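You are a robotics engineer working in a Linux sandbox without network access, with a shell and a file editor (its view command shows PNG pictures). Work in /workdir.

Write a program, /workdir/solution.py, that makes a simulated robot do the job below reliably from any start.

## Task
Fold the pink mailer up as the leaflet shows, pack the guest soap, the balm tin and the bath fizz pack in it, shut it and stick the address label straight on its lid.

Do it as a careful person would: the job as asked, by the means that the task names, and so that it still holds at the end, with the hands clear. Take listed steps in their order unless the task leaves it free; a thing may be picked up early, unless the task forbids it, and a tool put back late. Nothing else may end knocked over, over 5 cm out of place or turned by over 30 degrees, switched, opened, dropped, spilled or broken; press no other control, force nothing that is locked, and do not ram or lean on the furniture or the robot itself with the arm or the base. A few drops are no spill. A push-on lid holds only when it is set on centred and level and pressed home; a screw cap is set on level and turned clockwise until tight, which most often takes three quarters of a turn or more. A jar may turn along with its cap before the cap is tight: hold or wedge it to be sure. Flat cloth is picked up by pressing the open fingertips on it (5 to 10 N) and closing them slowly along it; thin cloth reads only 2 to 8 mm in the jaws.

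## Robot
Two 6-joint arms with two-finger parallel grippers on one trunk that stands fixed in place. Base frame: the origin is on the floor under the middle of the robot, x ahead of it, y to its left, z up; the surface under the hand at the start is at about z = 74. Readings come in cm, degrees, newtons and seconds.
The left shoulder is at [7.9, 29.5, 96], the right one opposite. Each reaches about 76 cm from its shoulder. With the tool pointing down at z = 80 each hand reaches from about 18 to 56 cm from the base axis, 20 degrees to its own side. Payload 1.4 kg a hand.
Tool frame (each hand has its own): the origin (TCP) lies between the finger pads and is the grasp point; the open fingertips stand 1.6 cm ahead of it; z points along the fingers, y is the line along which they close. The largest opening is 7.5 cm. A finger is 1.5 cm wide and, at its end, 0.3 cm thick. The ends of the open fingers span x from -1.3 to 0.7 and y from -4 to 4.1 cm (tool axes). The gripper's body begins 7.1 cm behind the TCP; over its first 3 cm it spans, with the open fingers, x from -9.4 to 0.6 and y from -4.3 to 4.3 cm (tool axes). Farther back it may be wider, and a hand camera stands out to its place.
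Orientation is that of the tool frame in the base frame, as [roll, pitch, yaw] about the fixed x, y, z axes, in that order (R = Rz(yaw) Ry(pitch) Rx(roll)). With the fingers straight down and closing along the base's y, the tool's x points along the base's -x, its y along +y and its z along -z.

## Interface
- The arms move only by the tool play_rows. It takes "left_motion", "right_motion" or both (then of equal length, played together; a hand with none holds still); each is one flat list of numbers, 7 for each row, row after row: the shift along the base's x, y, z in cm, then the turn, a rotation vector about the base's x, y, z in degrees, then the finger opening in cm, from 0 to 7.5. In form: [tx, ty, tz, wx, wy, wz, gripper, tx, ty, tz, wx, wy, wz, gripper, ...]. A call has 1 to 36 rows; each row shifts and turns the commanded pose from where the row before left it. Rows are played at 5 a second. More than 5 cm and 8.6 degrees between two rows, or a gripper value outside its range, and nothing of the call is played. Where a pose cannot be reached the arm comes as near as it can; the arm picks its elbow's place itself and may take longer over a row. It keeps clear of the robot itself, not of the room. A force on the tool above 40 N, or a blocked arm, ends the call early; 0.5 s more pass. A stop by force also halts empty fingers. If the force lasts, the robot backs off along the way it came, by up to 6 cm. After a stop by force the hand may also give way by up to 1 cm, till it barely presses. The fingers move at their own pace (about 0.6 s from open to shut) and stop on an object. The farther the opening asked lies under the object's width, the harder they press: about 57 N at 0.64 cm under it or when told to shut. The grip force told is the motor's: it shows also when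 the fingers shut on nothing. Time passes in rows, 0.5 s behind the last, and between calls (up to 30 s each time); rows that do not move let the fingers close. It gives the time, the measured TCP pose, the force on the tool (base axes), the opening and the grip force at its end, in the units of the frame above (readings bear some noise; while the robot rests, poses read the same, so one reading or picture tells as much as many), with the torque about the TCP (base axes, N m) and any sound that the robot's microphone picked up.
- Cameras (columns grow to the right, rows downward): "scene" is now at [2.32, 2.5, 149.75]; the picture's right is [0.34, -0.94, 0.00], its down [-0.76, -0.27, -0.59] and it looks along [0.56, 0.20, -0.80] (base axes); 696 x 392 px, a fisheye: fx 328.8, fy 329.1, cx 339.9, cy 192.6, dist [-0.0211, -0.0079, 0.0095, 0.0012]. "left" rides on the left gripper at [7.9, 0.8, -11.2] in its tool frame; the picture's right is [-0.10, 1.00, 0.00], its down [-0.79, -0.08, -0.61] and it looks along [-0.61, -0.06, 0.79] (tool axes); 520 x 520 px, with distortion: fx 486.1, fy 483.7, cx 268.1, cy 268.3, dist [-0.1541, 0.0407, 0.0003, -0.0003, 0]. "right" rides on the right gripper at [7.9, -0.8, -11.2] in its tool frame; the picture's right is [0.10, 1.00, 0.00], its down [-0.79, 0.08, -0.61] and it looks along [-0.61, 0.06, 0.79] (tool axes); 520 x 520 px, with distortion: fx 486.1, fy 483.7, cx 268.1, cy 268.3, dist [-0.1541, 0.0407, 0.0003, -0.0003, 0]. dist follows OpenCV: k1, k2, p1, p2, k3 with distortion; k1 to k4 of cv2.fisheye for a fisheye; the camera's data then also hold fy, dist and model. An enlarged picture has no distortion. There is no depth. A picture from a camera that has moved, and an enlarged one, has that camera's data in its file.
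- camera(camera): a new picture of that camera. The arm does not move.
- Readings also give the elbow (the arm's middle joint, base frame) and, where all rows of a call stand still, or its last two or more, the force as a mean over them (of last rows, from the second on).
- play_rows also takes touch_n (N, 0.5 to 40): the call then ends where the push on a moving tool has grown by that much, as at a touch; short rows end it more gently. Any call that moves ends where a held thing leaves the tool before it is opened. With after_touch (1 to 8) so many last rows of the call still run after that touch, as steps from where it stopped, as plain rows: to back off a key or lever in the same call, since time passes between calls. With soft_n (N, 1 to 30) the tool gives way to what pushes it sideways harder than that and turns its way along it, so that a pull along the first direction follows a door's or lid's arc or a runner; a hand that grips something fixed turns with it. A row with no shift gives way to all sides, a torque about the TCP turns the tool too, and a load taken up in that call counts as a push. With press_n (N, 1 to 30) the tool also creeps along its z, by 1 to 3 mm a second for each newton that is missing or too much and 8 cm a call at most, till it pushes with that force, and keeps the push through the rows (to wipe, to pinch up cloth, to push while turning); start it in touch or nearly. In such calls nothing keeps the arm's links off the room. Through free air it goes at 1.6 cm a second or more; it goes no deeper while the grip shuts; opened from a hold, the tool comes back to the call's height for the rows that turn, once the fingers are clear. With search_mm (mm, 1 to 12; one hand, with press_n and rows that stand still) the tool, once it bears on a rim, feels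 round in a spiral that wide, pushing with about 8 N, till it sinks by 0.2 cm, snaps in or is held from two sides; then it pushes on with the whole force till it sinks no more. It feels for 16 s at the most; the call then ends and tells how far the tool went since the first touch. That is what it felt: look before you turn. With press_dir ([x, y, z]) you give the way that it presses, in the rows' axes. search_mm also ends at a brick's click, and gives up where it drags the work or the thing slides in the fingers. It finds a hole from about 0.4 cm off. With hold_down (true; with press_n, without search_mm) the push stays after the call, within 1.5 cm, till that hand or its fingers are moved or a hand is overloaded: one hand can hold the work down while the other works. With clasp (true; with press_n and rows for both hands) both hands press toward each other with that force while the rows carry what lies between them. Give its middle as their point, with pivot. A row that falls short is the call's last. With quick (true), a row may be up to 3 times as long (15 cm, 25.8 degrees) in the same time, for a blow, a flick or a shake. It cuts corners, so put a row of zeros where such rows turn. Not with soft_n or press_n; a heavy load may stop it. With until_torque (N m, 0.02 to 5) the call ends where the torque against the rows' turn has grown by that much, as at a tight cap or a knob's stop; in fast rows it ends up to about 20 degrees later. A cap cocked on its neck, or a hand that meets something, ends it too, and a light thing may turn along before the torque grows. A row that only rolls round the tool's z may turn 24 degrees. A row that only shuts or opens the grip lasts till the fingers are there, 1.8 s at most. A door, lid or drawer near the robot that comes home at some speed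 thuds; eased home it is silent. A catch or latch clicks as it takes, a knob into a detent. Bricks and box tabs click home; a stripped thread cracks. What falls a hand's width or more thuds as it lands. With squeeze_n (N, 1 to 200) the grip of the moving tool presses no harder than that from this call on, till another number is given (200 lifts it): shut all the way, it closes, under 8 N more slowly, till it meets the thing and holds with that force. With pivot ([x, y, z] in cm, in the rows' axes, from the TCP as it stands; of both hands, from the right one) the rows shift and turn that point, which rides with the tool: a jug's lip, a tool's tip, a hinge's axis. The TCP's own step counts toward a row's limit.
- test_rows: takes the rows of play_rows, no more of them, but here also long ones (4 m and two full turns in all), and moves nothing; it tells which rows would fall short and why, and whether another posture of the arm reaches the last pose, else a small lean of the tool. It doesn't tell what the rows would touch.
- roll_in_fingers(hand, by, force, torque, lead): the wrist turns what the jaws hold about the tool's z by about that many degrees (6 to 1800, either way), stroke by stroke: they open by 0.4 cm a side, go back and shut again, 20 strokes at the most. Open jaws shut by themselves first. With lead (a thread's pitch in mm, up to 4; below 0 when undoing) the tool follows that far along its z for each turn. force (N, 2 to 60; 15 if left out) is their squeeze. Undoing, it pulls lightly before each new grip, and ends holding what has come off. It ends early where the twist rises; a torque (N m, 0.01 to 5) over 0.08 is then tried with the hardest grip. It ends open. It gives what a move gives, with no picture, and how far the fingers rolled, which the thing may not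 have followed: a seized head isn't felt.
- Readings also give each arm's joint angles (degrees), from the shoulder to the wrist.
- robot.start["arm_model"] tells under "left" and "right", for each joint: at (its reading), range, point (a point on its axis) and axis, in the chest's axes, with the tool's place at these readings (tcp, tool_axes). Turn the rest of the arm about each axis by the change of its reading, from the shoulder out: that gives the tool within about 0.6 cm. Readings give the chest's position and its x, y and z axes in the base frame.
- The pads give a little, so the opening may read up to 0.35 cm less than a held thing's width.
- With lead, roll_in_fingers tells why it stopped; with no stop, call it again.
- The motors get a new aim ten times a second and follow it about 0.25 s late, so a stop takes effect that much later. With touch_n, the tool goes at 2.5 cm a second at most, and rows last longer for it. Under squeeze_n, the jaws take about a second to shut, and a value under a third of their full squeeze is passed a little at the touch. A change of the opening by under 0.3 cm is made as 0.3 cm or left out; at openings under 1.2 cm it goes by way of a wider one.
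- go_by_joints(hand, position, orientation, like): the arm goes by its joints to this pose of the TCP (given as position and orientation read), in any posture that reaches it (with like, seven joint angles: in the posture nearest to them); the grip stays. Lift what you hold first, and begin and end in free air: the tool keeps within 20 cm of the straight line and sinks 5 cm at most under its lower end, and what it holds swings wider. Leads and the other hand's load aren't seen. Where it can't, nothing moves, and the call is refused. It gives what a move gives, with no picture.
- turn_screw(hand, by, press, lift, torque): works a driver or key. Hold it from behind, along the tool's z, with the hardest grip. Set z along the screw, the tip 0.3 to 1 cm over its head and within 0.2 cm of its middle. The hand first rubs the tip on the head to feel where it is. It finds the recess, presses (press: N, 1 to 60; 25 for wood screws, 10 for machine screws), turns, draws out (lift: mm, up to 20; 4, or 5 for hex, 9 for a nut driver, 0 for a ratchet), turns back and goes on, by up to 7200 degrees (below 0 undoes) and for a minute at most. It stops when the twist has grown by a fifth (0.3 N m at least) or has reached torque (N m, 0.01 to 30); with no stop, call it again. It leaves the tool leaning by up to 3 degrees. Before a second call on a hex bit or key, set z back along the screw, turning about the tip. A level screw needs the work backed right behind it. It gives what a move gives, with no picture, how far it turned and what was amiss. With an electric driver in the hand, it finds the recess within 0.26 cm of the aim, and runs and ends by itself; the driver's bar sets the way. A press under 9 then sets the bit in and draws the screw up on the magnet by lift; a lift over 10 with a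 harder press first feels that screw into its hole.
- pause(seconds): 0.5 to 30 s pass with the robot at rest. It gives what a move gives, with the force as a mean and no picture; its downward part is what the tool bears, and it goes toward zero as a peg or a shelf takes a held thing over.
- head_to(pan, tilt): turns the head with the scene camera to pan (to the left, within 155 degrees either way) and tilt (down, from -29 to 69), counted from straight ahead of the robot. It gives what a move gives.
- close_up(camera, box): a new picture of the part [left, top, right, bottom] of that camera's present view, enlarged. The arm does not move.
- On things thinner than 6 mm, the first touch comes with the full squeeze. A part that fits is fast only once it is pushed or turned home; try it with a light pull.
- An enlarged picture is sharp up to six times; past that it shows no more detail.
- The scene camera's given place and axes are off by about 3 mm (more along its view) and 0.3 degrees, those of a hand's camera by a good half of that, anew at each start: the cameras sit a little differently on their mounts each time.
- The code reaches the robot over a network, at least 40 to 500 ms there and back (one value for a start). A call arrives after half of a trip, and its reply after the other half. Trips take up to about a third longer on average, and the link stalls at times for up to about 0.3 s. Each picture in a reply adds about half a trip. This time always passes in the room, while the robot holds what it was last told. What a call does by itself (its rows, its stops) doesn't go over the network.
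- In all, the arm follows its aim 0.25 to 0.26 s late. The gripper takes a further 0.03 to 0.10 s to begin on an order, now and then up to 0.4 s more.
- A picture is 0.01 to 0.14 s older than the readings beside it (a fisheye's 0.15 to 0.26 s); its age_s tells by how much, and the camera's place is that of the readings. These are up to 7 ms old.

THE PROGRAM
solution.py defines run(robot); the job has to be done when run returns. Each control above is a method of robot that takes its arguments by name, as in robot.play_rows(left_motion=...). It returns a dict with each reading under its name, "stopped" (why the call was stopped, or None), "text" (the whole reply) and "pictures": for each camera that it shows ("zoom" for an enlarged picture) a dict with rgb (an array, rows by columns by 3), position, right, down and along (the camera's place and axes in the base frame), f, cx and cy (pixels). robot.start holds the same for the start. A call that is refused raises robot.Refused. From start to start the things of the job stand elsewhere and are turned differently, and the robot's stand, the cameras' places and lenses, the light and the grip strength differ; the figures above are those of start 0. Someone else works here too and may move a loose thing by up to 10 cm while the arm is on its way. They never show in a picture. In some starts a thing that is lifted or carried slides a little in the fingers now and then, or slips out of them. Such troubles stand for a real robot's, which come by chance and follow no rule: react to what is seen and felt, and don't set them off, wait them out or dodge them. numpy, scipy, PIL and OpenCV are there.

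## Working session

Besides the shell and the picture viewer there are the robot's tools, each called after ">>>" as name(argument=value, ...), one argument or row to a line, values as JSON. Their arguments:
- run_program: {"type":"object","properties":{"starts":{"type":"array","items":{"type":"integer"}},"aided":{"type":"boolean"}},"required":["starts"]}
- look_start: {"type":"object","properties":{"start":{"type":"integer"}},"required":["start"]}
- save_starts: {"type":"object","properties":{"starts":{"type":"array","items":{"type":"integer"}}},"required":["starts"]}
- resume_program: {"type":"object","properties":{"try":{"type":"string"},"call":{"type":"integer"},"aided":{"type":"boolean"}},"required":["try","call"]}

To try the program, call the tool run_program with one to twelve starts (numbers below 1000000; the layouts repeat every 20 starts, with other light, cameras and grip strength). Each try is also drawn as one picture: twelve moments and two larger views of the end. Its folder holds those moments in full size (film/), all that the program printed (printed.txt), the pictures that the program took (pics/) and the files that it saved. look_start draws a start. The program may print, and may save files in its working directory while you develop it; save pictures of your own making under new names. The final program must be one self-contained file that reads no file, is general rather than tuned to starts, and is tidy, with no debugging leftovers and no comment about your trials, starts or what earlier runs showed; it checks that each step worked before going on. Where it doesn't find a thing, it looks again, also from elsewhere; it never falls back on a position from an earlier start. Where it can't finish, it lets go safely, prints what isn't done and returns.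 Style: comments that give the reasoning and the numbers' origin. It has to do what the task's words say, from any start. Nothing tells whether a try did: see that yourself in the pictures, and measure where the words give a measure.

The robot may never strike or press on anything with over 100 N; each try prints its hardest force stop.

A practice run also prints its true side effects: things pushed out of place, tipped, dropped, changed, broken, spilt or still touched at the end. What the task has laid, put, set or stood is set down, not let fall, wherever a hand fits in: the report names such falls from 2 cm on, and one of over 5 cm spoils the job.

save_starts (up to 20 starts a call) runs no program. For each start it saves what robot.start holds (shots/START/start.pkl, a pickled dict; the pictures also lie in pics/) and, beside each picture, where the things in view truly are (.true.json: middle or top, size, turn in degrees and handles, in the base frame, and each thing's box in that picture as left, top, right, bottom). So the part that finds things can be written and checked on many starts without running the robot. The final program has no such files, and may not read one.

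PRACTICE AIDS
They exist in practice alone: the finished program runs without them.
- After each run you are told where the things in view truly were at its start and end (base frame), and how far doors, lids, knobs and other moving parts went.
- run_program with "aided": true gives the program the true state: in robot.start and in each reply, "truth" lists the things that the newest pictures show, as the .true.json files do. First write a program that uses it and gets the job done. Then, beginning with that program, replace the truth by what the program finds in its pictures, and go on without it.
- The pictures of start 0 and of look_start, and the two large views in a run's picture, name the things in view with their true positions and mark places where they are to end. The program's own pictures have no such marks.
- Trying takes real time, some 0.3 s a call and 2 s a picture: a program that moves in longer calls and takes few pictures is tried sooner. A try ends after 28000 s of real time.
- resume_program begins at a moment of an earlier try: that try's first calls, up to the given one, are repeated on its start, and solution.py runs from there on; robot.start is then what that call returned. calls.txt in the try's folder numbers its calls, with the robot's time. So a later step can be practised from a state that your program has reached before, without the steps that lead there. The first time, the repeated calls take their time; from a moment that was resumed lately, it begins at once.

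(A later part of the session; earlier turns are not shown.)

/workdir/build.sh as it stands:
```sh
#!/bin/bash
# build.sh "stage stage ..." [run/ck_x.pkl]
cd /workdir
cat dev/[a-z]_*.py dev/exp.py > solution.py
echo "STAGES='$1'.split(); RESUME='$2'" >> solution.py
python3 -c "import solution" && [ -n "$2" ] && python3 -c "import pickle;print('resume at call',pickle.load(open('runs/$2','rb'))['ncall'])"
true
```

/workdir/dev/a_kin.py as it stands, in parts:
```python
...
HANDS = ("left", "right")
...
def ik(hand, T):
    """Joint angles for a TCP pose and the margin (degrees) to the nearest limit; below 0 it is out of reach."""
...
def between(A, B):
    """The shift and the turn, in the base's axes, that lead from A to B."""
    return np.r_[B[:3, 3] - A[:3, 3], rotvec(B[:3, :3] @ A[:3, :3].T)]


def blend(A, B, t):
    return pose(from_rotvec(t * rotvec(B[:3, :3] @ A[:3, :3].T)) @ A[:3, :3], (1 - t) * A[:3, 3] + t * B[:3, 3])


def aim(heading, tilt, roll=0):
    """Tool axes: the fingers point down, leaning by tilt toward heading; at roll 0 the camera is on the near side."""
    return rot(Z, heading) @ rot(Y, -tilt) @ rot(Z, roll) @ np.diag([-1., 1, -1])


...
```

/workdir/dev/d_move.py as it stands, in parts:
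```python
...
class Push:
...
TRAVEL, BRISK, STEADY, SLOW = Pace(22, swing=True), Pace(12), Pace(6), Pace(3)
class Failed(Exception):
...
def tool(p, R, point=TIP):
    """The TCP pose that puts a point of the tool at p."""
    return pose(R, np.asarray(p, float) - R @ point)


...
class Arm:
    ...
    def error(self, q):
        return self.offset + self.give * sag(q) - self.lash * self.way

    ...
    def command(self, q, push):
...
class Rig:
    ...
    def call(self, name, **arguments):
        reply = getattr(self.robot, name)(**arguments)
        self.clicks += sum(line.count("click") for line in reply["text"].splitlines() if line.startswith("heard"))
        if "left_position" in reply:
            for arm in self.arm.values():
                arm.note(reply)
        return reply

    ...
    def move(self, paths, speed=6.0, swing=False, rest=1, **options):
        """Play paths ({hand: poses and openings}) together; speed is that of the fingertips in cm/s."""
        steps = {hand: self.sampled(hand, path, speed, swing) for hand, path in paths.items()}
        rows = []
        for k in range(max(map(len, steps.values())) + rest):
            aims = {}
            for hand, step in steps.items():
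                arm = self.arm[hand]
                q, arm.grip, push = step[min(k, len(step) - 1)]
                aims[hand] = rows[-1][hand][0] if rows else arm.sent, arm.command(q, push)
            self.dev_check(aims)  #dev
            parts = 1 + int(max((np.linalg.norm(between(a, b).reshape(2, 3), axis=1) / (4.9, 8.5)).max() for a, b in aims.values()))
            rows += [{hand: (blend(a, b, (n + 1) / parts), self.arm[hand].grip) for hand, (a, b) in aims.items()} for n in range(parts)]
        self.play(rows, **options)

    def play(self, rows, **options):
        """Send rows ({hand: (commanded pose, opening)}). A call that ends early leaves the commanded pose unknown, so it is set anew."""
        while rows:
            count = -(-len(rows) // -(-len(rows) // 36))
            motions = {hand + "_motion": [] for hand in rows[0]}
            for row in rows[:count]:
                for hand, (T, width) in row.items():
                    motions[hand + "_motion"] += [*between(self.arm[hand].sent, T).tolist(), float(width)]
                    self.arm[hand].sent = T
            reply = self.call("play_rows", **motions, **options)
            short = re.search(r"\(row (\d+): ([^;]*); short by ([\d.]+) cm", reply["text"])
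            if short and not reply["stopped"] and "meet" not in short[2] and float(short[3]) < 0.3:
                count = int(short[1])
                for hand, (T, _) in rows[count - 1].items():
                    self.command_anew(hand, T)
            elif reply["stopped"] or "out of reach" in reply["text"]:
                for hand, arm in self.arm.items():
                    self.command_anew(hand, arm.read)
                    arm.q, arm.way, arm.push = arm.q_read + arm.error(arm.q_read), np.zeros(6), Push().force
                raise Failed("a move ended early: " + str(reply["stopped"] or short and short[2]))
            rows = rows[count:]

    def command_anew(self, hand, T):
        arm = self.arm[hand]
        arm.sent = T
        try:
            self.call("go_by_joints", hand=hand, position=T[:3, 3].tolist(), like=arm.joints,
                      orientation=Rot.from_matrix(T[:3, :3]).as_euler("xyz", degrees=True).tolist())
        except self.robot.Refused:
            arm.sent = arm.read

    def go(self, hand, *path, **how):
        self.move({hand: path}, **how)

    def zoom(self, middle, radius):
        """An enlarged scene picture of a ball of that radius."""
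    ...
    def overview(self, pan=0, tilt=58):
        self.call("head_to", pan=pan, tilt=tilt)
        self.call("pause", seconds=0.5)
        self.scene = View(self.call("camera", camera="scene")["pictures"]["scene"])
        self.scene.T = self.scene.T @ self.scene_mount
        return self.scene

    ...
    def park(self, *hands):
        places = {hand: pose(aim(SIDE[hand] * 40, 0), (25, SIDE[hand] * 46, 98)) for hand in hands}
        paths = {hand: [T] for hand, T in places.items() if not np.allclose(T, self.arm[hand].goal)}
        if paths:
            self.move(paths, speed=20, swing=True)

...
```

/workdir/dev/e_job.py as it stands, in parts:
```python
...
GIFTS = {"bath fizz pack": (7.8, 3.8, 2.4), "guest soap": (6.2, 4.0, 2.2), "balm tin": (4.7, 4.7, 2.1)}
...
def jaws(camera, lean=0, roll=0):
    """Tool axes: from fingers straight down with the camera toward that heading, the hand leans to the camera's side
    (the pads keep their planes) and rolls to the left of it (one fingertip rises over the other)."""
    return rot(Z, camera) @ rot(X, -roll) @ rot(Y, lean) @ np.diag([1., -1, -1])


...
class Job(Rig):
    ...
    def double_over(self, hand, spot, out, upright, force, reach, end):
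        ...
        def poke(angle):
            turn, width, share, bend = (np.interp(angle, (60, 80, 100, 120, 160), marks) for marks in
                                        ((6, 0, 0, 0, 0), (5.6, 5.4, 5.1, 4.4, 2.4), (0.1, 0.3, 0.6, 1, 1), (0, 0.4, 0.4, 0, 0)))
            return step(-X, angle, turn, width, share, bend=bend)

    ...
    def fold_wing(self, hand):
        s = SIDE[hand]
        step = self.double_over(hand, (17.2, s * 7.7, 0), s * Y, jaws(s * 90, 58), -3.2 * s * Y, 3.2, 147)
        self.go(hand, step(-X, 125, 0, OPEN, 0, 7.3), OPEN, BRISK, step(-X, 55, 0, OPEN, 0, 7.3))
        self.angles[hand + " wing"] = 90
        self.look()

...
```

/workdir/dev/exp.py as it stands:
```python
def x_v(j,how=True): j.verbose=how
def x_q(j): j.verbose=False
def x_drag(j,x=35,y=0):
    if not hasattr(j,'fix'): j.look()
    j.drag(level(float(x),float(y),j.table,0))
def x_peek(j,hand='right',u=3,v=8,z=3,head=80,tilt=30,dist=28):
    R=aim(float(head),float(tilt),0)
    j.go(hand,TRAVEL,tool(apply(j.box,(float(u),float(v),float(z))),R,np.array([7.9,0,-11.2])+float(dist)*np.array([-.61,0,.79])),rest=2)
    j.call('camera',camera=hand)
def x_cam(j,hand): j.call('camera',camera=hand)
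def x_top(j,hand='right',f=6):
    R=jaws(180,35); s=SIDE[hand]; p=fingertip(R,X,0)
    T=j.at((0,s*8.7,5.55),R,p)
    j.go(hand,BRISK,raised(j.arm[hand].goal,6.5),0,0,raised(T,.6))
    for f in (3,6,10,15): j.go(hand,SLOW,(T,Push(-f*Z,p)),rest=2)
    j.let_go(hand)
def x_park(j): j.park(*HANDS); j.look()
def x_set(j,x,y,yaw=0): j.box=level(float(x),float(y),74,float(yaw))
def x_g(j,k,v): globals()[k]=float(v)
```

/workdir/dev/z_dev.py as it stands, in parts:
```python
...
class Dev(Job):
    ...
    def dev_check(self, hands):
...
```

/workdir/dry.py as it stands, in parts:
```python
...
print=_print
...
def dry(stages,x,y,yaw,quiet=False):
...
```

```bash
cd /workdir && python3 - <<'E'
s=open('dev/d_move.py').read()
a=s.index("        rows = []\n        for k in range(max(map"); b=s.index("    def command_anew")
s=s[:a]+'''        rows = []
        for k in range(max(map(len, steps.values())) + rest):
            rows.append({})
            for hand, step in steps.items():
                arm = self.arm[hand]
                q, arm.grip, push = step[min(k, len(step) - 1)]
                rows[-1][hand] = arm.command(q, push), arm.grip
            self.dev_check({hand: (0, T) for hand, (T, _) in rows[-1].items()})  #dev
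        self.play(rows, **options)

    def short_steps(self, rows):
        """The rows, with others put between them where a step is over the limit of 5 cm or 8.6 degrees."""
        before, out = {hand: arm.sent for hand, arm in self.arm.items()}, []
        for row in rows:
            parts = 1 + int(max((np.linalg.norm(between(before[hand], T).reshape(2, 3), axis=1) / (4.9, 8.5)).max() for hand, (T, _) in row.items()))
            out += [{hand: (blend(before[hand], T, (n + 1) / parts), width) for hand, (T, width) in row.items()} for n in range(parts)]
            before = {hand: T for hand, (T, _) in row.items()}
        return out

    def play(self, rows, **options):
        """Send rows ({hand: (commanded pose, opening)}). A call that ends early leaves the commanded poses unknown, so they are set anew."""
        while rows:
            rows = self.short_steps(rows)
            count = -(-len(rows) // -(-len(rows) // 36))
            motions = {hand + "_motion": [] for hand in rows[0]}
            for row in rows[:count]:
                for hand, (T, width) in row.items():
                    motions[hand + "_motion"] += [*between(self.arm[hand].sent, T).tolist(), float(width)]
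                    self.arm[hand].sent = T
            reply = self.call("play_rows", **motions, **options)
            short = re.search(r"\\(row (\\d+): ([^;]*); short by ([\\d.]+) cm", reply["text"])
            gave = re.search(r"stopped in row (\\d+).*the held thing left", reply["text"])
            if short and not reply["stopped"] and "meet" not in short[2] and float(short[3]) < 0.3:
                count = int(short[1])
                for hand, (T, _) in rows[count - 1].items():
                    self.command_anew(hand, T)
            elif reply["stopped"] or "out of reach" in reply["text"]:
                wanted = {hand: (arm.sent, arm.grip) for hand, arm in self.arm.items()}
                for hand, arm in self.arm.items():
                    self.command_anew(hand, arm.read)
                if not gave or any(len(arm.carried) for arm in self.arm.values()):
                    for arm in self.arm.values():
                        arm.q, arm.way, arm.push = arm.q_read + arm.error(arm.q_read), np.zeros(6), Push().force
                    raise Failed("a move ended early: " + str(reply["stopped"] or short and short[2]))
                # A flap that gives way between the jaws is taken for a dropped thing: carry on from that row.
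                count = min(count, int(gave[1]))
                self.play([wanted | rows[count - 1]])
            rows = rows[count:]

'''+s[b:]
open('dev/d_move.py','w').write(s)
s=open('dev/e_job.py').read()
s=s.replace("(5.6, 5.4, 5.1, 4.4, 2.4), (0.1, 0.3, 0.6, 1, 1), (0, 0.4, 0.4, 0, 0)","(2.1, 2, 1.6, 0.7, -0.9), (0.1, 0.3, 0.6, 1, 1), (0, 0.4, 0.4, -0.2, 0)").replace("step(-X, angle, turn, width, share, bend=bend)","step(-X, angle, turn, reach + width, share, bend=bend)")
s=s.replace("-3.2 * s * Y, 3.2","(0.5, -3.2 * s, 0), 2.9")
open('dev/e_job.py','w').write(s)
E
./B "x_v fold_wing:right x_q leave:left x_park x_v fold_tuck x_v:zoom close" 079_start11/ck_hold_wall_left_-2_4.4_46.pkl | grep -v x_
```

```text
   route right 2.0 0.0
   route left 2.3 0.2
   fold_wing:right t=548 card=-0.5[3, 16]@236
   leave:left t=550 card=-0.9[3, 6]@248
   fold_tuck t=589 card=-1.8[6, 4]@260
   close t=609 cmd trunk=3.2[12]@263 card=-1.0[2, 3]@261
resume at call 235
```

>>> resume_program(
  try="079_start11",
  call=235,
  aided=true,
)

```text
start 11: the program ran to its end; ended at 613 s after 50 calls; force stops 0; side effects: none; picture: runs/087_start11/film.png
truly, at the start (base frame, cm): pink mailer middle [33.3, 1.5, 74.1], turned -95.0 degrees; guest soap middle [45.3, 34.4, 75.9], turned -127.0 degrees; pink mailer inside top [33.7, 1.5, 74.3], turned -95.0 degrees; balm tin middle [51.6, 29.7, 75.8], turned -127.0 degrees; bath fizz pack middle [57.8, 25.0, 76.0], turned -127.0 degrees; address label middle [50.7, -42.9, 81.5], turned -78.0 degrees; pink mailer right outer wall middle [32.3, -9.9, 74.1], turned to -0.0 degrees (shut 90.0, open 0.0); pink mailer right wall top middle [32.1, -12.9, 74.1], turned to 0.0 degrees (shut 90.0, open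 0.0); pink mailer right inner wall middle [31.8, -15.8, 74.1], turned to 0.0 degrees (shut 90.0, open 0.0); pink mailer right front ear middle [24.2, -8.7, 74.1], turned to -0.0 degrees (shut 90.0, open 0.0); pink mailer right back ear middle [40.5, -10.1, 74.1], turned to 0.0 degrees (shut 90.0, open 0.0); pink mailer front wall middle [25.1, 2.3, 74.1], turned to -0.0 degrees (shut 90.0, open 0.0); pink mailer back wall middle [41.6, 0.8, 74.1], turned to -0.0 degrees (shut 90.0, open 0.0); pink mailer right lid wing middle [49.0, -9.5, 74.1], turned to 0.0 degrees (shut 90.0, open 0.0); pink mailer lid middle [49.7, 0.1, 74.1], turned to -0.0 degrees (shut 90.0, open 0.0); pink mailer left outer wall middle [34.3, 13.0, 74.1], turned to -0.0 degrees (shut 90.0, open 0.0)
truly, at the end (base frame, cm): pink mailer middle [45.5, -3.5, 74.1], turned -90.0 degrees; address label middle [50.7, -42.9, 81.5], turned -78.0 degrees; pink mailer lid middle [45.6, -3.5, 79.3], turned to 90.2 degrees (shut 90.0, open 0.0); pink mailer tuck flap middle [40.5, -3.5, 76.9], turned to 98.5 degrees (shut 90.0, open 0.0); pink mailer front wall middle [39.8, -3.5, 76.8], turned to 89.4 degrees (shut 90.0, open 0.0); pink mailer left wall top middle [45.6, 5.0, 79.5], turned to 81.3 degrees (shut 90.0, open 0.0); pink mailer left lid wing middle [45.5, 4.2, 77.4], turned to 88.9 degrees (shut 90.0, open 0.0); pink mailer left front ear middle [42.4, 5.0, 76.7], turned to 89.5 degrees (shut 90.0, open 0.0); pink mailer right wall top middle [45.5, -12.0, 79.5], turned to 82.8 degrees (shut 90.0, open 0.0); pink mailer left inner wall middle [45.6, 4.6, 77.0], turned to 97.8 degrees (shut 90.0, open 0.0); pink mailer right lid wing middle [45.5, -11.3, 77.4], turned to 88.8 degrees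 (shut 90.0, open 0.0); pink mailer left outer wall middle [45.6, 5.3, 76.8], turned to 89.5 degrees (shut 90.0, open 0.0); pink mailer right front ear middle [42.3, -12.0, 76.7], turned to 89.5 degrees (shut 90.0, open 0.0); pink mailer right inner wall middle [45.5, -11.7, 76.9], turned to 96.4 degrees (shut 90.0, open 0.0); pink mailer back wall middle [51.1, -3.5, 76.8], turned to 91.3 degrees (shut 90.0, open 0.0); pink mailer right outer wall middle [45.5, -12.4, 76.8], turned to 89.5 degrees (shut 90.0, open 0.0)
truly, parts that move: pink mailer right outer wall turns from 90 (shut) to 0 (open) degrees: -0 at the start, -0 to 89.5 on the way, 89.5 at the end; pink mailer right wall top turns from 90 (shut) to 0 (open) degrees: 0 at the start, 0 to 82.8 on the way, 82.8 at the end; pink mailer right inner wall turns from 90 (shut) to 0 (open) degrees: 0 at the start, 0 to 96.4 on the way, 96.4 at the end; pink mailer right front ear turns from 90 (shut) to 0 (open) degrees: -0 at the start, -0 to 89.5 on the way, 89.5 at the end; pink mailer right back ear turns from 90 (shut) to 0 (open) degrees: 0 at the start, 0 to 0 on the way, 0 at the end; pink mailer front wall turns from 90 (shut) to 0 (open) degrees: -0 at the start, -0 to 90.3 on the way, 89.4 at the end; pink mailer back wall turns from 90 (shut) to 0 (open) degrees: -0 at the start, -0 to 91.5 on the way, 91.3 at the end; pink mailer right lid wing turns from 90 (shut) to 0 (open) degrees: 0 at the start, 0 to 147.5 on the way, 88.8 at the end
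```

```bash
cd /workdir && ./L 10 5 300 58 '[BF]|[LR]([BF]e|[iot])|Lw'
```

```text
runs/087_start11
   route right 2.0 0.0
236 r[ 7.2 -10.6 12.1] e[ 4.3 -2.3 0.4] f[-0.1 -2. 3.2] w0.2/55 box[ 0.5 -0.3 0.2] 1/0 Rw=10
237 r[ 3.3 -8.1 12. ] e[0.3 0.1 0.3] f[-0.8 2.3 0.5] w3.1/1 box[ 0.4 -0.3 0.2] 1/0 Rw=78
238 r[ 3.3 -7.9 12.2] e[ 0.5 -0.2 0.5] f[-1. 3.1 0.5] w3.1/1 box[ 0.4 -0.3 0.3] 1/1 Rw=80
239 r[ 3.8 -7.2 12.3] e[ 0.7 -0.5 0.7] f[-0.1 4.1 -0.8] w3.1/2 box[ 0.5 -0.3 0.3] 1/1 Lid=-3 Rw=94
240 r[ 1.6 -13. 11.8] e[0.2 0.1 0.2] f[-0.3 -0.5 0.3] w6.0/0 box[ 0.5 -0.3 0.2] 1/0 Lid~-3 Rw=52
241 snap look 301 box[ 0.5 -0.3 0.2] 1/0 Lid~-3 Rw=52
242 r[ 4.1 -9.8 12. ] e[ 0.3 -0.2 0.3] f[-0.6 0.2 -0.1] w6.0/0 box[ 0.4 -0.4 0.2] 0/0 Rw=54
243 r[ 4.3 -9.3 12. ] e[ 1.1 -0.4 0.3] f[-0.7 1.4 -0.6] w5.0/0 box[ 0.4 -0.4 0.2] 0/0 Lid=3 Rw=60
244 r[ 3.5 -8.2 11.9] e[ 0.8 -0.6 0.2] f[-0.3 3.2 -0.8] w4.7/0 box[ 0.4 -0.4 0.3] 0/1 Rw=92
245 r[ 3.2 -6.8 12. ] e[0.3 0.2 0.3] f[0.5 2.2 0.6] w4.3/0 box[ 0.4 -0.3 0.3] 0/1 Lid=-3 Rw=116
246 r[ 4.1 -4.9 12.1] e[-0.1 0.6 0.4] f[0.7 1.8 1. ] w2.8/0 box[ 0.4 -0.3 0.3] 0/1 Lid=-4 Rw=148
247 r[ 3.3 -3.8 11.2] e[ 0. -0.3 -0.5] f[ 0.3 0.9 -0.4] w2.8/0 box[ 0.4 -0.3 0.2] 0/0 Rw=145
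248 r[ 0. -11.8 11.8] e[0.1 0.1 0.2] f[ 0.1 -0.2 0.3] w7.4/0 box[ 0.4 -0.3 0.2] 0/0 Rw=83
249 snap look 310 box[ 0.4 -0.3 0.2] 0/0 Rw=83
== fold_wing_right done: call 249 t 548.1
== leave_left done: call 250 t 550.8
252 snap look 313 box[ 0.2 -0.5 0.1] 1/0 Rw=83
== x_park done: call 252 t 556.9
   route left 2.3 0.2
253 l[ 8.1 0.7 25.7] e[5.1 0.7 8.7] f[-3.3 2.4 4.3] w4.0/0 box[ 0.4 -0.4 0.1] 0/0 Rw=83
254 l[ 2.8 -0.1 17.1] e[-0.2 -0.1 0.1] f[ 3. -1.4 -4.3] w3.0/2 box[ 1.1 -0.3 0.1] -1/0 Lid=4 Rw=83 tuck flap=77
255 l[ 2.8 -0.1 16.9] e[-0.2 -0.1 0.5] f[ 3.2 -1.6 -5. ] w3.0/3 box[ 1.1 -0.3 0.1] -1/0 Lid=4 Rw=83 tuck flap=78
256 l[ 3.1 0.1 16. ] e[-0. 0.1 0.6] f[ 3. -1.8 -5.5] w3.0/2 box[ 1.1 -0.3 0.2] -1/0 Rw=83 tuck flap=97
257 l[ 3.1 0. 15.3] e[-0. 0. -0.1] f[ 1.5 -0.4 -5.5] w3.0/2 box[ 1.1 -0.3 0.1] -1/0 Lid=3 Rw=83 tuck flap=114
258 l[ 1.3 -0.1 21.9] e[-0.2 -0.1 0.1] f[-0.8 1.4 0.8] w6.0/0 box[ 1.1 -0.3 0.1] -1/0 Rw=83 tuck flap=66
259 snap look 321 box[ 1.1 -0.3 0.1] -1/0 Rw=83 tuck flap=66
260 l[ 2.5 -0. 18.9] e[-0.2 -0. 0.1] f[-0.5 1. 0.8] w6.0/0 box[ 0.4 -0.4 0.1] 0/0 Rw=83 tuck flap=66
261 l[ 2.3 -0. 18. ] e[ 0.2 -0. 0. ] f[-1.1 1.5 0.9] w5.7/0 box[ 0.4 -0.4 0.1] 0/0 Lid=3 Rw=83 tuck flap=67
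262 l[ 1.6 0.1 16.6] e[0.2 0.1 0.1] f[-0.1 0.1 -1.7] w5.4/0 box[ 0.4 -0.4 0.1] 0/0 Lid=6 Rw=83 tuck flap=83
263 l[ 1.6 0.2 15.2] e[-0.3 0.2 -0.1] f[ 1. -0.2 -3.4] w4.7/1 box[ 0.4 -0.4 0.1] 0/0 Lid=4 Rw=83 tuck flap=110
264 l[ 2.1 0.4 13.5] e[-0.6 0.4 -0.7] f[ 1. 0.3 -3.2] w4.0/1 box[ 0.4 -0.4 0.1] 0/0 Rw=83 tuck flap=132
265 l[ 2.6 0.3 13.3] e[-0.6 0.3 -0.4] f[ 1.2 -0.2 -3.1] w3.6/0 box[ 0.4 -0.4 0.1] 0/0 Rw=83 tuck flap=139
266 l[ 5. -0. 13.4] e[ 0.1 -0. 0.5] f[ 0.4 -0.9 -1.9] w0.6/55 box[ 0.2 -0.3 0.1] 0/0 Rw=83 tuck flap=172
== fold_tuck done: call 266 t 592.1
268 l[-0.7 -0. 10.1] e[-0.5 -0. -0.4] f[ 2.7 -1.8 -6.2] w0.6/55 box[ 0.5 -0.4 0.1] -1/0 Lid=51 Rw=88 tuck flap=172
270 l[-2.1 0.6 9. ] e[-0.4 0.6 -1.6] f[-0.8 0.3 -1.4] w2.9/2 box[-0.2 0.1 0.1] -1/0 Lid=64 Rw=88 tuck flap=138
272 l[-2.6 0.6 7.9] e[-0.2 0.6 -0.6] f[ 2.6 -2.7 -3.6] w2.9/0 box[-0.2 0. 0.1] -1/0 Lid=72 Rw=88 tuck flap=138
274 l[-2.5 0.5 7.6] e[-0.1 0.5 -0.6] f[-0.1 -0.6 -2.7] w3.4/2 box[-0.4 -0.1 0.1] -1/0 Lid=74 Rw=88 tuck flap=125
276 l[-2.5 0.5 7.3] e[ 0.1 0.5 -0.4] f[-1.5 0.7 -1.5] w4.0/1 box[-0.4 -0.1 0.1] -1/0 Lid=76 Rw=88 tuck flap=103
278 l[-3. 0. 6.2] e[-0. 0. 0.6] f[ 4.3 -4.8 -9.1] w4.0/0 box[-0.4 -0.1 0.1] -1/0 Lid=85 Rw=89 tuck flap=99
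280 l[-3.6 0.3 5. ] e[-0.6 0.3 -0.6] f[ 1.6 -1.3 -11.1] w4.0/2 box[-0.4 -0.1 0.1] -1/0 Lid=91 Rw=89 tuck flap=98
282 l[-3.8 0.4 4.7] e[-0.8 0.4 -0.9] f[ 1.8 -1.6 -17.2] w4.0/3
284 l[-5.6 0. 12.5] e[ 0.2 -0. 0.2] f[ 0.7 -1.3 -1.5] w4.0/0 box[-0.4 -0.1 0.1] -1/0 Lid=90 Rw=89 tuck flap=98
285 snap look 348 box[-0.4 -0.1 0.1] -1/0 Lid=90 Rw=89 tuck flap=98
== close done: call 285 t 612.7
```

View /workdir/pics/m.png

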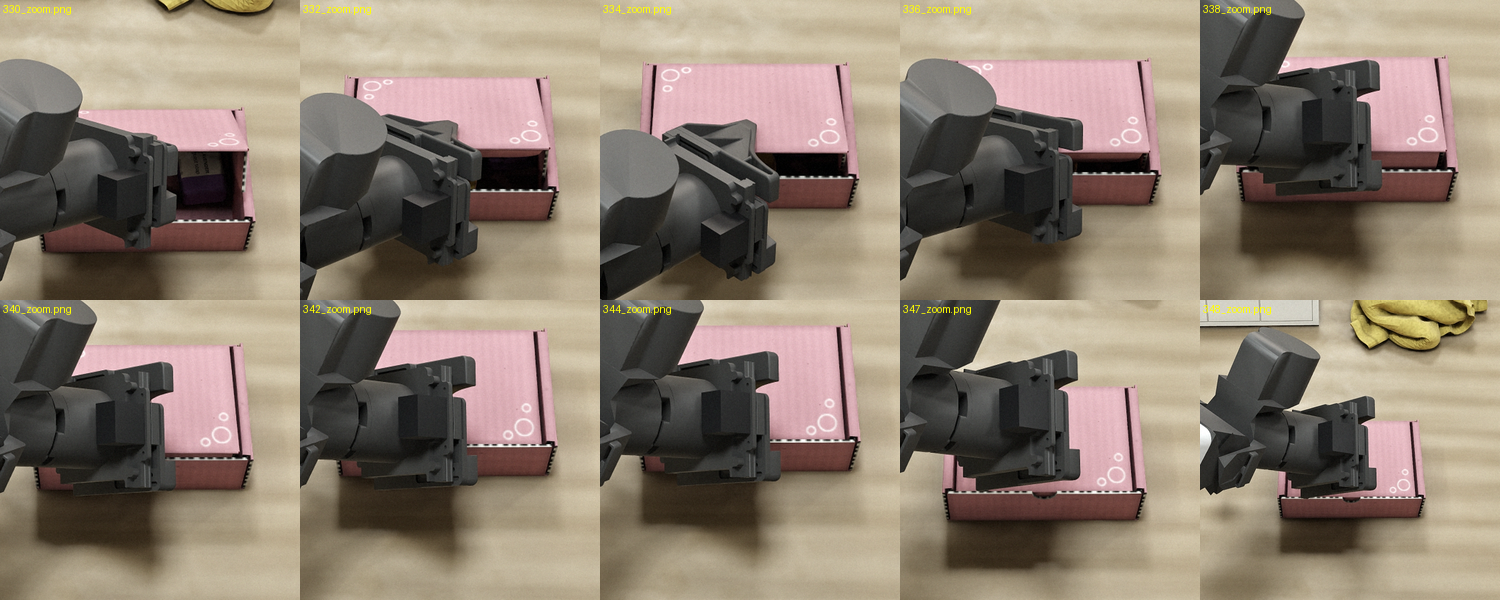

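```bash
cd /workdir
cat >> dev/exp.py <<'E'
def x_label(j):
    j.park(*HANDS); j.overview(-40,50); j.zoom((50.7,-42.9,81),9); t=j.truth['address label']; print(t); print([(n,t) for n,t in j.truth.items() if 'pink' not in n and n not in GIFTS and n!='address label'])
    c=np.array(t['centre'])
    for head,tilt,d,off in ((-20,50,24,(0,0,0)),(-60,88,22,(-3,0,-3)),):
        R=aim(head,tilt,0); T=tool(c+off,R,np.array([7.9,0,-11.2])+d*np.array([-.61,0,.79])); print(T[:3,3],ik('right',T))
    for p,R in (((43,-36,86),jaws(90,50)),((44,-44,86),jaws(190,55))):
        j.go('right',TRAVEL,tool(p,R),rest=2); j.call('camera',camera='right')
E
sed -i '/for head,tilt,d,off/,+1d' dev/exp.py; ./build.sh "x_label" 087_start11/ck_close.pkl; cat > /tmp/t.py <<'E'
import sys
sys.argv=['x']; exec(open('/workdir/dry.py').read().split("if __name")[0])
for p,R in (((43,-36,86),jaws(90,50)),((44,-44,86),jaws(190,55))): print(ik('right',tool(p,R)))
E
python3 /tmp/t.py
```

```text
resume at call 285
(array([  7.9 ,  30.8 ,  97.02,  61.48, -49.36, 102.19]), np.float64(15.812365421768249))
(array([-32.07,   9.42, 136.43, -12.52,  33.29, -27.37]), np.float64(38.571914980713984))
```

>>> resume_program(
  try="087_start11",
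  call=285,
  aided=true,
)

```text
start 11: the program ran to its end; ended at 632 s after 12 calls; force stops 0; side effects: none; picture: runs/088_start11/film.png
truly, at the start (base frame, cm): pink mailer middle [33.3, 1.5, 74.1], turned -95.0 degrees; guest soap middle [45.3, 34.4, 75.9], turned -127.0 degrees; pink mailer inside top [33.7, 1.5, 74.3], turned -95.0 degrees; balm tin middle [51.6, 29.7, 75.8], turned -127.0 degrees; bath fizz pack middle [57.8, 25.0, 76.0], turned -127.0 degrees; address label middle [50.7, -42.9, 81.5], turned -78.0 degrees; pink mailer right outer wall middle [32.3, -9.9, 74.1], turned to -0.0 degrees (shut 90.0, open 0.0); pink mailer right wall top middle [32.1, -12.9, 74.1], turned to 0.0 degrees (shut 90.0, open 0.0); pink mailer right inner wall middle [31.8, -15.8, 74.1], turned to 0.0 degrees (shut 90.0, open 0.0); pink mailer right front ear middle [24.2, -8.7, 74.1], turned to -0.0 degrees (shut 90.0, open 0.0); pink mailer right back ear middle [40.5, -10.1, 74.1], turned to 0.0 degrees (shut 90.0, open 0.0); pink mailer front wall middle [25.1, 2.3, 74.1], turned to -0.0 degrees (shut 90.0, open 0.0); pink mailer back wall middle [41.6, 0.8, 74.1], turned to -0.0 degrees (shut 90.0, open 0.0); pink mailer right lid wing middle [49.0, -9.5, 74.1], turned to 0.0 degrees (shut 90.0, open 0.0); pink mailer lid middle [49.7, 0.1, 74.1], turned to -0.0 degrees (shut 90.0, open 0.0); pink mailer left outer wall middle [34.3, 13.0, 74.1], turned to -0.0 degrees (shut 90.0, open 0.0)
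truly, at the end (base frame, cm): pink mailer middle [46.0, -2.7, 74.1], turned -95.0 degrees; balm tin middle [43.8, -2.7, 75.3], turned -128.0 degrees; bath fizz pack middle [47.3, 1.9, 75.5], turned 176.0 degrees; address label middle [50.7, -42.9, 81.5], turned -78.0 degrees; label feeder middle [54.4, -42.2, 77.7], turned -78.0 degrees; pink mailer right wall top middle [45.2, -11.2, 79.5], turned to 82.8 degrees (shut 90.0, open 0.0); folded blue t-shirt middle [76.7, -47.4, 77.1], turned -89.0 degrees; folded blue t-shirt middle [77.7, -47.0, 75.0], turned -91.0 degrees; gift board middle [51.6, 29.7, 74.4], turned -127.0 degrees; pink mailer lid middle [47.2, -2.8, 82.7], turned to 54.0 degrees (shut 90.0, open 0.0); pink mailer tuck flap middle [41.8, -2.4, 83.7], turned to 102.4 degrees (shut 90.0, open 0.0); pink mailer back wall middle [51.6, -3.3, 76.8], turned to 90.3 degrees (shut 90.0, open 0.0); pink mailer front wall middle [40.4, -2.2, 76.8], turned to 89.4 degrees (shut 90.0, open 0.0)
truly, parts that move: pink mailer right outer wall turns from 90 (shut) to 0 (open) degrees: -0 at the start, -0 to 89.5 on the way, 89.5 at the end; pink mailer right wall top turns from 90 (shut) to 0 (open) degrees: 0 at the start, 0 to 82.8 on the way, 82.8 at the end; pink mailer right inner wall turns from 90 (shut) to 0 (open) degrees: 0 at the start, 0 to 96.4 on the way, 96.4 at the end; pink mailer right front ear turns from 90 (shut) to 0 (open) degrees: -0 at the start, -0 to 89.5 on the way, 89.5 at the end; pink mailer right back ear turns from 90 (shut) to 0 (open) degrees: 0 at the start, 0 to 0 on the way, 0 at the end; pink mailer front wall turns from 90 (shut) to 0 (open) degrees: -0 at the start, -0 to 90.3 on the way, 89.4 at the end; pink mailer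 back wall turns from 90 (shut) to 0 (open) degrees: -0 at the start, -0 to 91.5 on the way, 90.3 at the end; pink mailer right lid wing turns from 90 (shut) to 0 (open) degrees: 0 at the start, 0 to 147.5 on the way, 87.6 at the end
```

```bash
cd /workdir && ./L 3 3 520 8; cat $(ls -d runs/* | tail -1)/log.txt | cut -c1-700
```

```text
runs/088_start11
287 l[-20.2 49. 22.3] e[-0.1 -0.1 -0.1] f[-0. -0.1 2.1] w4.0/0 box[0.9 0.4 0.1] -5/0 B~91 F~89 LBe~90 LFe~90 Li~98 Lw~89 Lo~90 Lt~81 Lid~90 RBe~90 RFe=90 Ri~96 Rw=88 Ro~90 Rt=83 tuck flap~98
{'name': 'address label', 'centre': [50.7, -42.9, 81.5], 'size': [6.0, 9.0, 0.0], 'yaw': -78.0, 'tilt': 0, 'foot_top_z': [81.4, 81.6], 'at': 291}
[('label feeder', {'name': 'label feeder', 'centre': [54.4, -42.2, 77.7], 'size': [12.0, 11.8, 7.5], 'yaw': -78.0, 'tilt': 0, 'foot_top_z': [74.0, 81.5], 'at': 291}), ('gift board', {'name': 'gift board', 'centre': [51.6, 29.7, 74
293 r[ 1.8 -32.3 11.6] e[0.1 0.2 0. ] f[ 0.3 -0.7 -0.9] w7.4/0 box[0.9 0.4 0.1] -5/0 B=90 F=89 LBe~90 LFe~90 Li~98 Lw~89 Lo~90 Lt~81 Lid=54 RBe~90 RFe=90 Ri=96 Rw=88 Ro=90 Rt=83 tuck flap=102
296 r[ -1.9 -37.2 11.7] e[0.1 0. 0.2] f[-1.2 -0.4 1.3] w7.4/0 box[0.9 0.4 0.1] -5/0 B=90 F=89 LBe~90 LFe~90 Li~98 Lw~89 Lo~90 Lt~81 Lid=54 RBe~90 RFe~90 Ri~96 Rw~88 Ro~90 Rt=83 tuck flap=102
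== x_label done: call 297 t 631.5
287 l[-20.2 49. 22.3] e[-0.1 -0.1 -0.1] r[0 0 0] f[-0. -0.1 2.1] w4.0/0 box[0.9 0.4 0.1] -5/0 B~91 F~89 LBe~90 LFe~90 Li~98 Lw~89 Lo~90 Lt~81 Lid~90 RBe~90 RFe=90 Ri~96 Rw=88 Ro~90 Rt=83 tuck flap~98
{'name': 'address label', 'centre': [50.7, -42.9, 81.5], 'size': [6.0, 9.0, 0.0], 'yaw': -78.0, 'tilt': 0, 'foot_top_z': [81.4, 81.6], 'at': 291}
[('label feeder', {'name': 'label feeder', 'centre': [54.4, -42.2, 77.7], 'size': [12.0, 11.8, 7.5], 'yaw': -78.0, 'tilt': 0, 'foot_top_z': [74.0, 81.5], 'at': 291}), ('gift board', {'name': 'gift board', 'centre': [51.6, 29.7, 74.4], 'size': [12.0, 23.0, 0.8], 'yaw': -127.0, 'tilt': 0, 'foot_top_z': [74.0, 74.8], 'at': 291}), ('mailer leaflet', {'name': 'mailer leaflet', 'centre': [82.2, 21.6, 87.3], 'size': [42.0, 19.3, 26.5], 'yaw': -90.0, 'tilt': 0, 'foot_top_z': [74.0, 100.5], 'at': 198})]
293 r[ 1.8 -32.3 11.6] e[0.1 0.2 0. ] r[0 0 0] f[ 0.3 -0.7 -0.9] w7.4/0 box[0.9 0.4 0.1] -5/0 B=90 F=89 LBe~90 LFe~90 Li~98 Lw~89 Lo~90 Lt~81 Lid=54 RBe~90 RFe=90 Ri=96 Rw=88 Ro=90 Rt=83 tuck flap=102
296 r[ -1.9 -37.2 11.7] e[0.1 0. 0.2] r[0 0 0] f[-1.2 -0.4 1.3] w7.4/0 box[0.9 0.4 0.1] -5/0 B=90 F=89 LBe~90 LFe~90 Li~98 Lw~89 Lo~90 Lt~81 Lid=54 RBe~90 RFe~90 Ri~96 Rw~88 Ro~90 Rt=83 tuck flap=102
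== x_label done: call 297 t 631.5
```

View /workdir/pics/m.png

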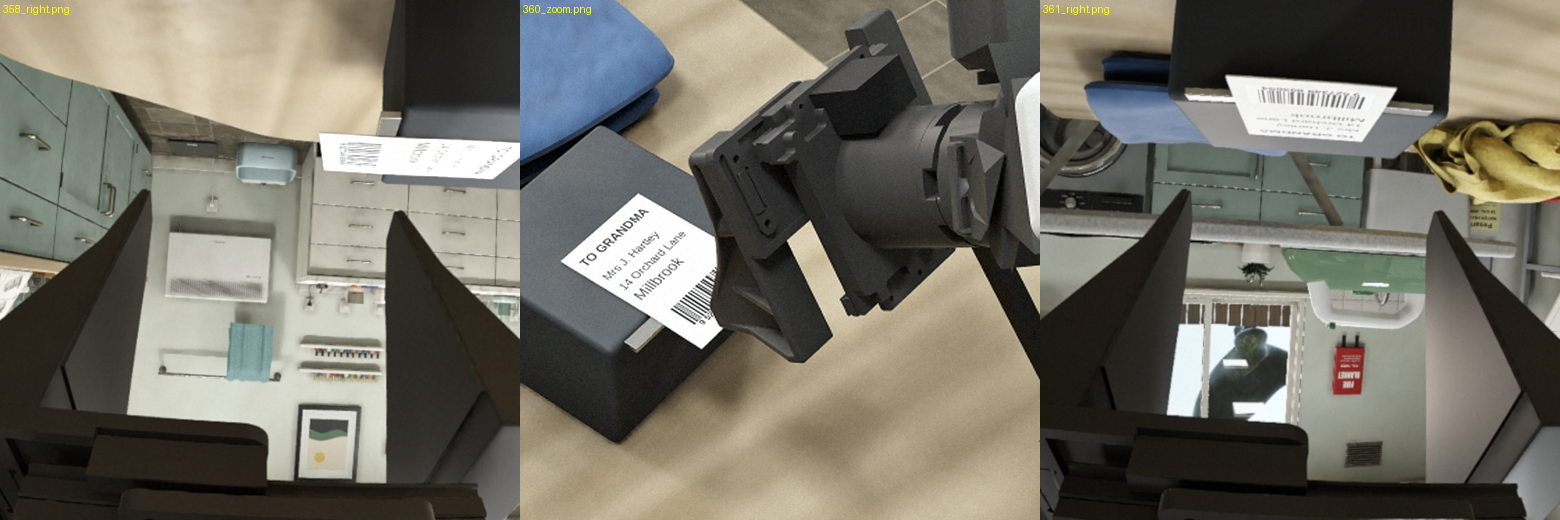

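```bash
cd /workdir && ls && ls dev runs | tail -30 && wc -l dev/*.py && cat runs/088*/calls.txt | tail -12 && tail -30 runs/088*/printed.txt
```

```text
B
L
build.sh
dev
dry.py
mont.py
opt.py
pics
runs
shots
solution.py
start0
059_start11
060_start11
061_start11
062_start11
063_start11
064_start11
065_start11
066_start11
067_start11
068_start11
069_start11
070_start11
071_start11
072_start11
073_start11
074_start11
075_start11
076_start11
077_start11
078_start11
079_start11
080_start11
081_start11
082_start11
083_start11
084_start11
085_start11
086_start11
087_start11
088_start11
  121 dev/a_kin.py
   72 dev/b_model.py
   53 dev/b_shape.py
   95 dev/c_see.py
  344 dev/d_move.py
  357 dev/e_job.py
   24 dev/exp.py
   17 dev/kin0.py
   20 dev/lib.py
   48 dev/t1.py
    9 dev/t10.py
   26 dev/t2.py
   16 dev/t3.py
   30 dev/t4.py
   11 dev/t5.py
    6 dev/t6.py
   15 dev/t7.py
   19 dev/t8.py
   17 dev/t9.py
   35 dev/x1.py
   97 dev/z_dev.py
 1432 total
286 619.5 s play_rows
287 619.5 s close_up
288 621.1 s head_to
289 622.2 s pause
290 622.2 s camera
291 622.3 s close_up
292 626.4 s play_rows
293 626.5 s close_up
294 626.6 s camera
295 631.5 s play_rows
296 631.5 s close_up
297 631.6 s camera
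```

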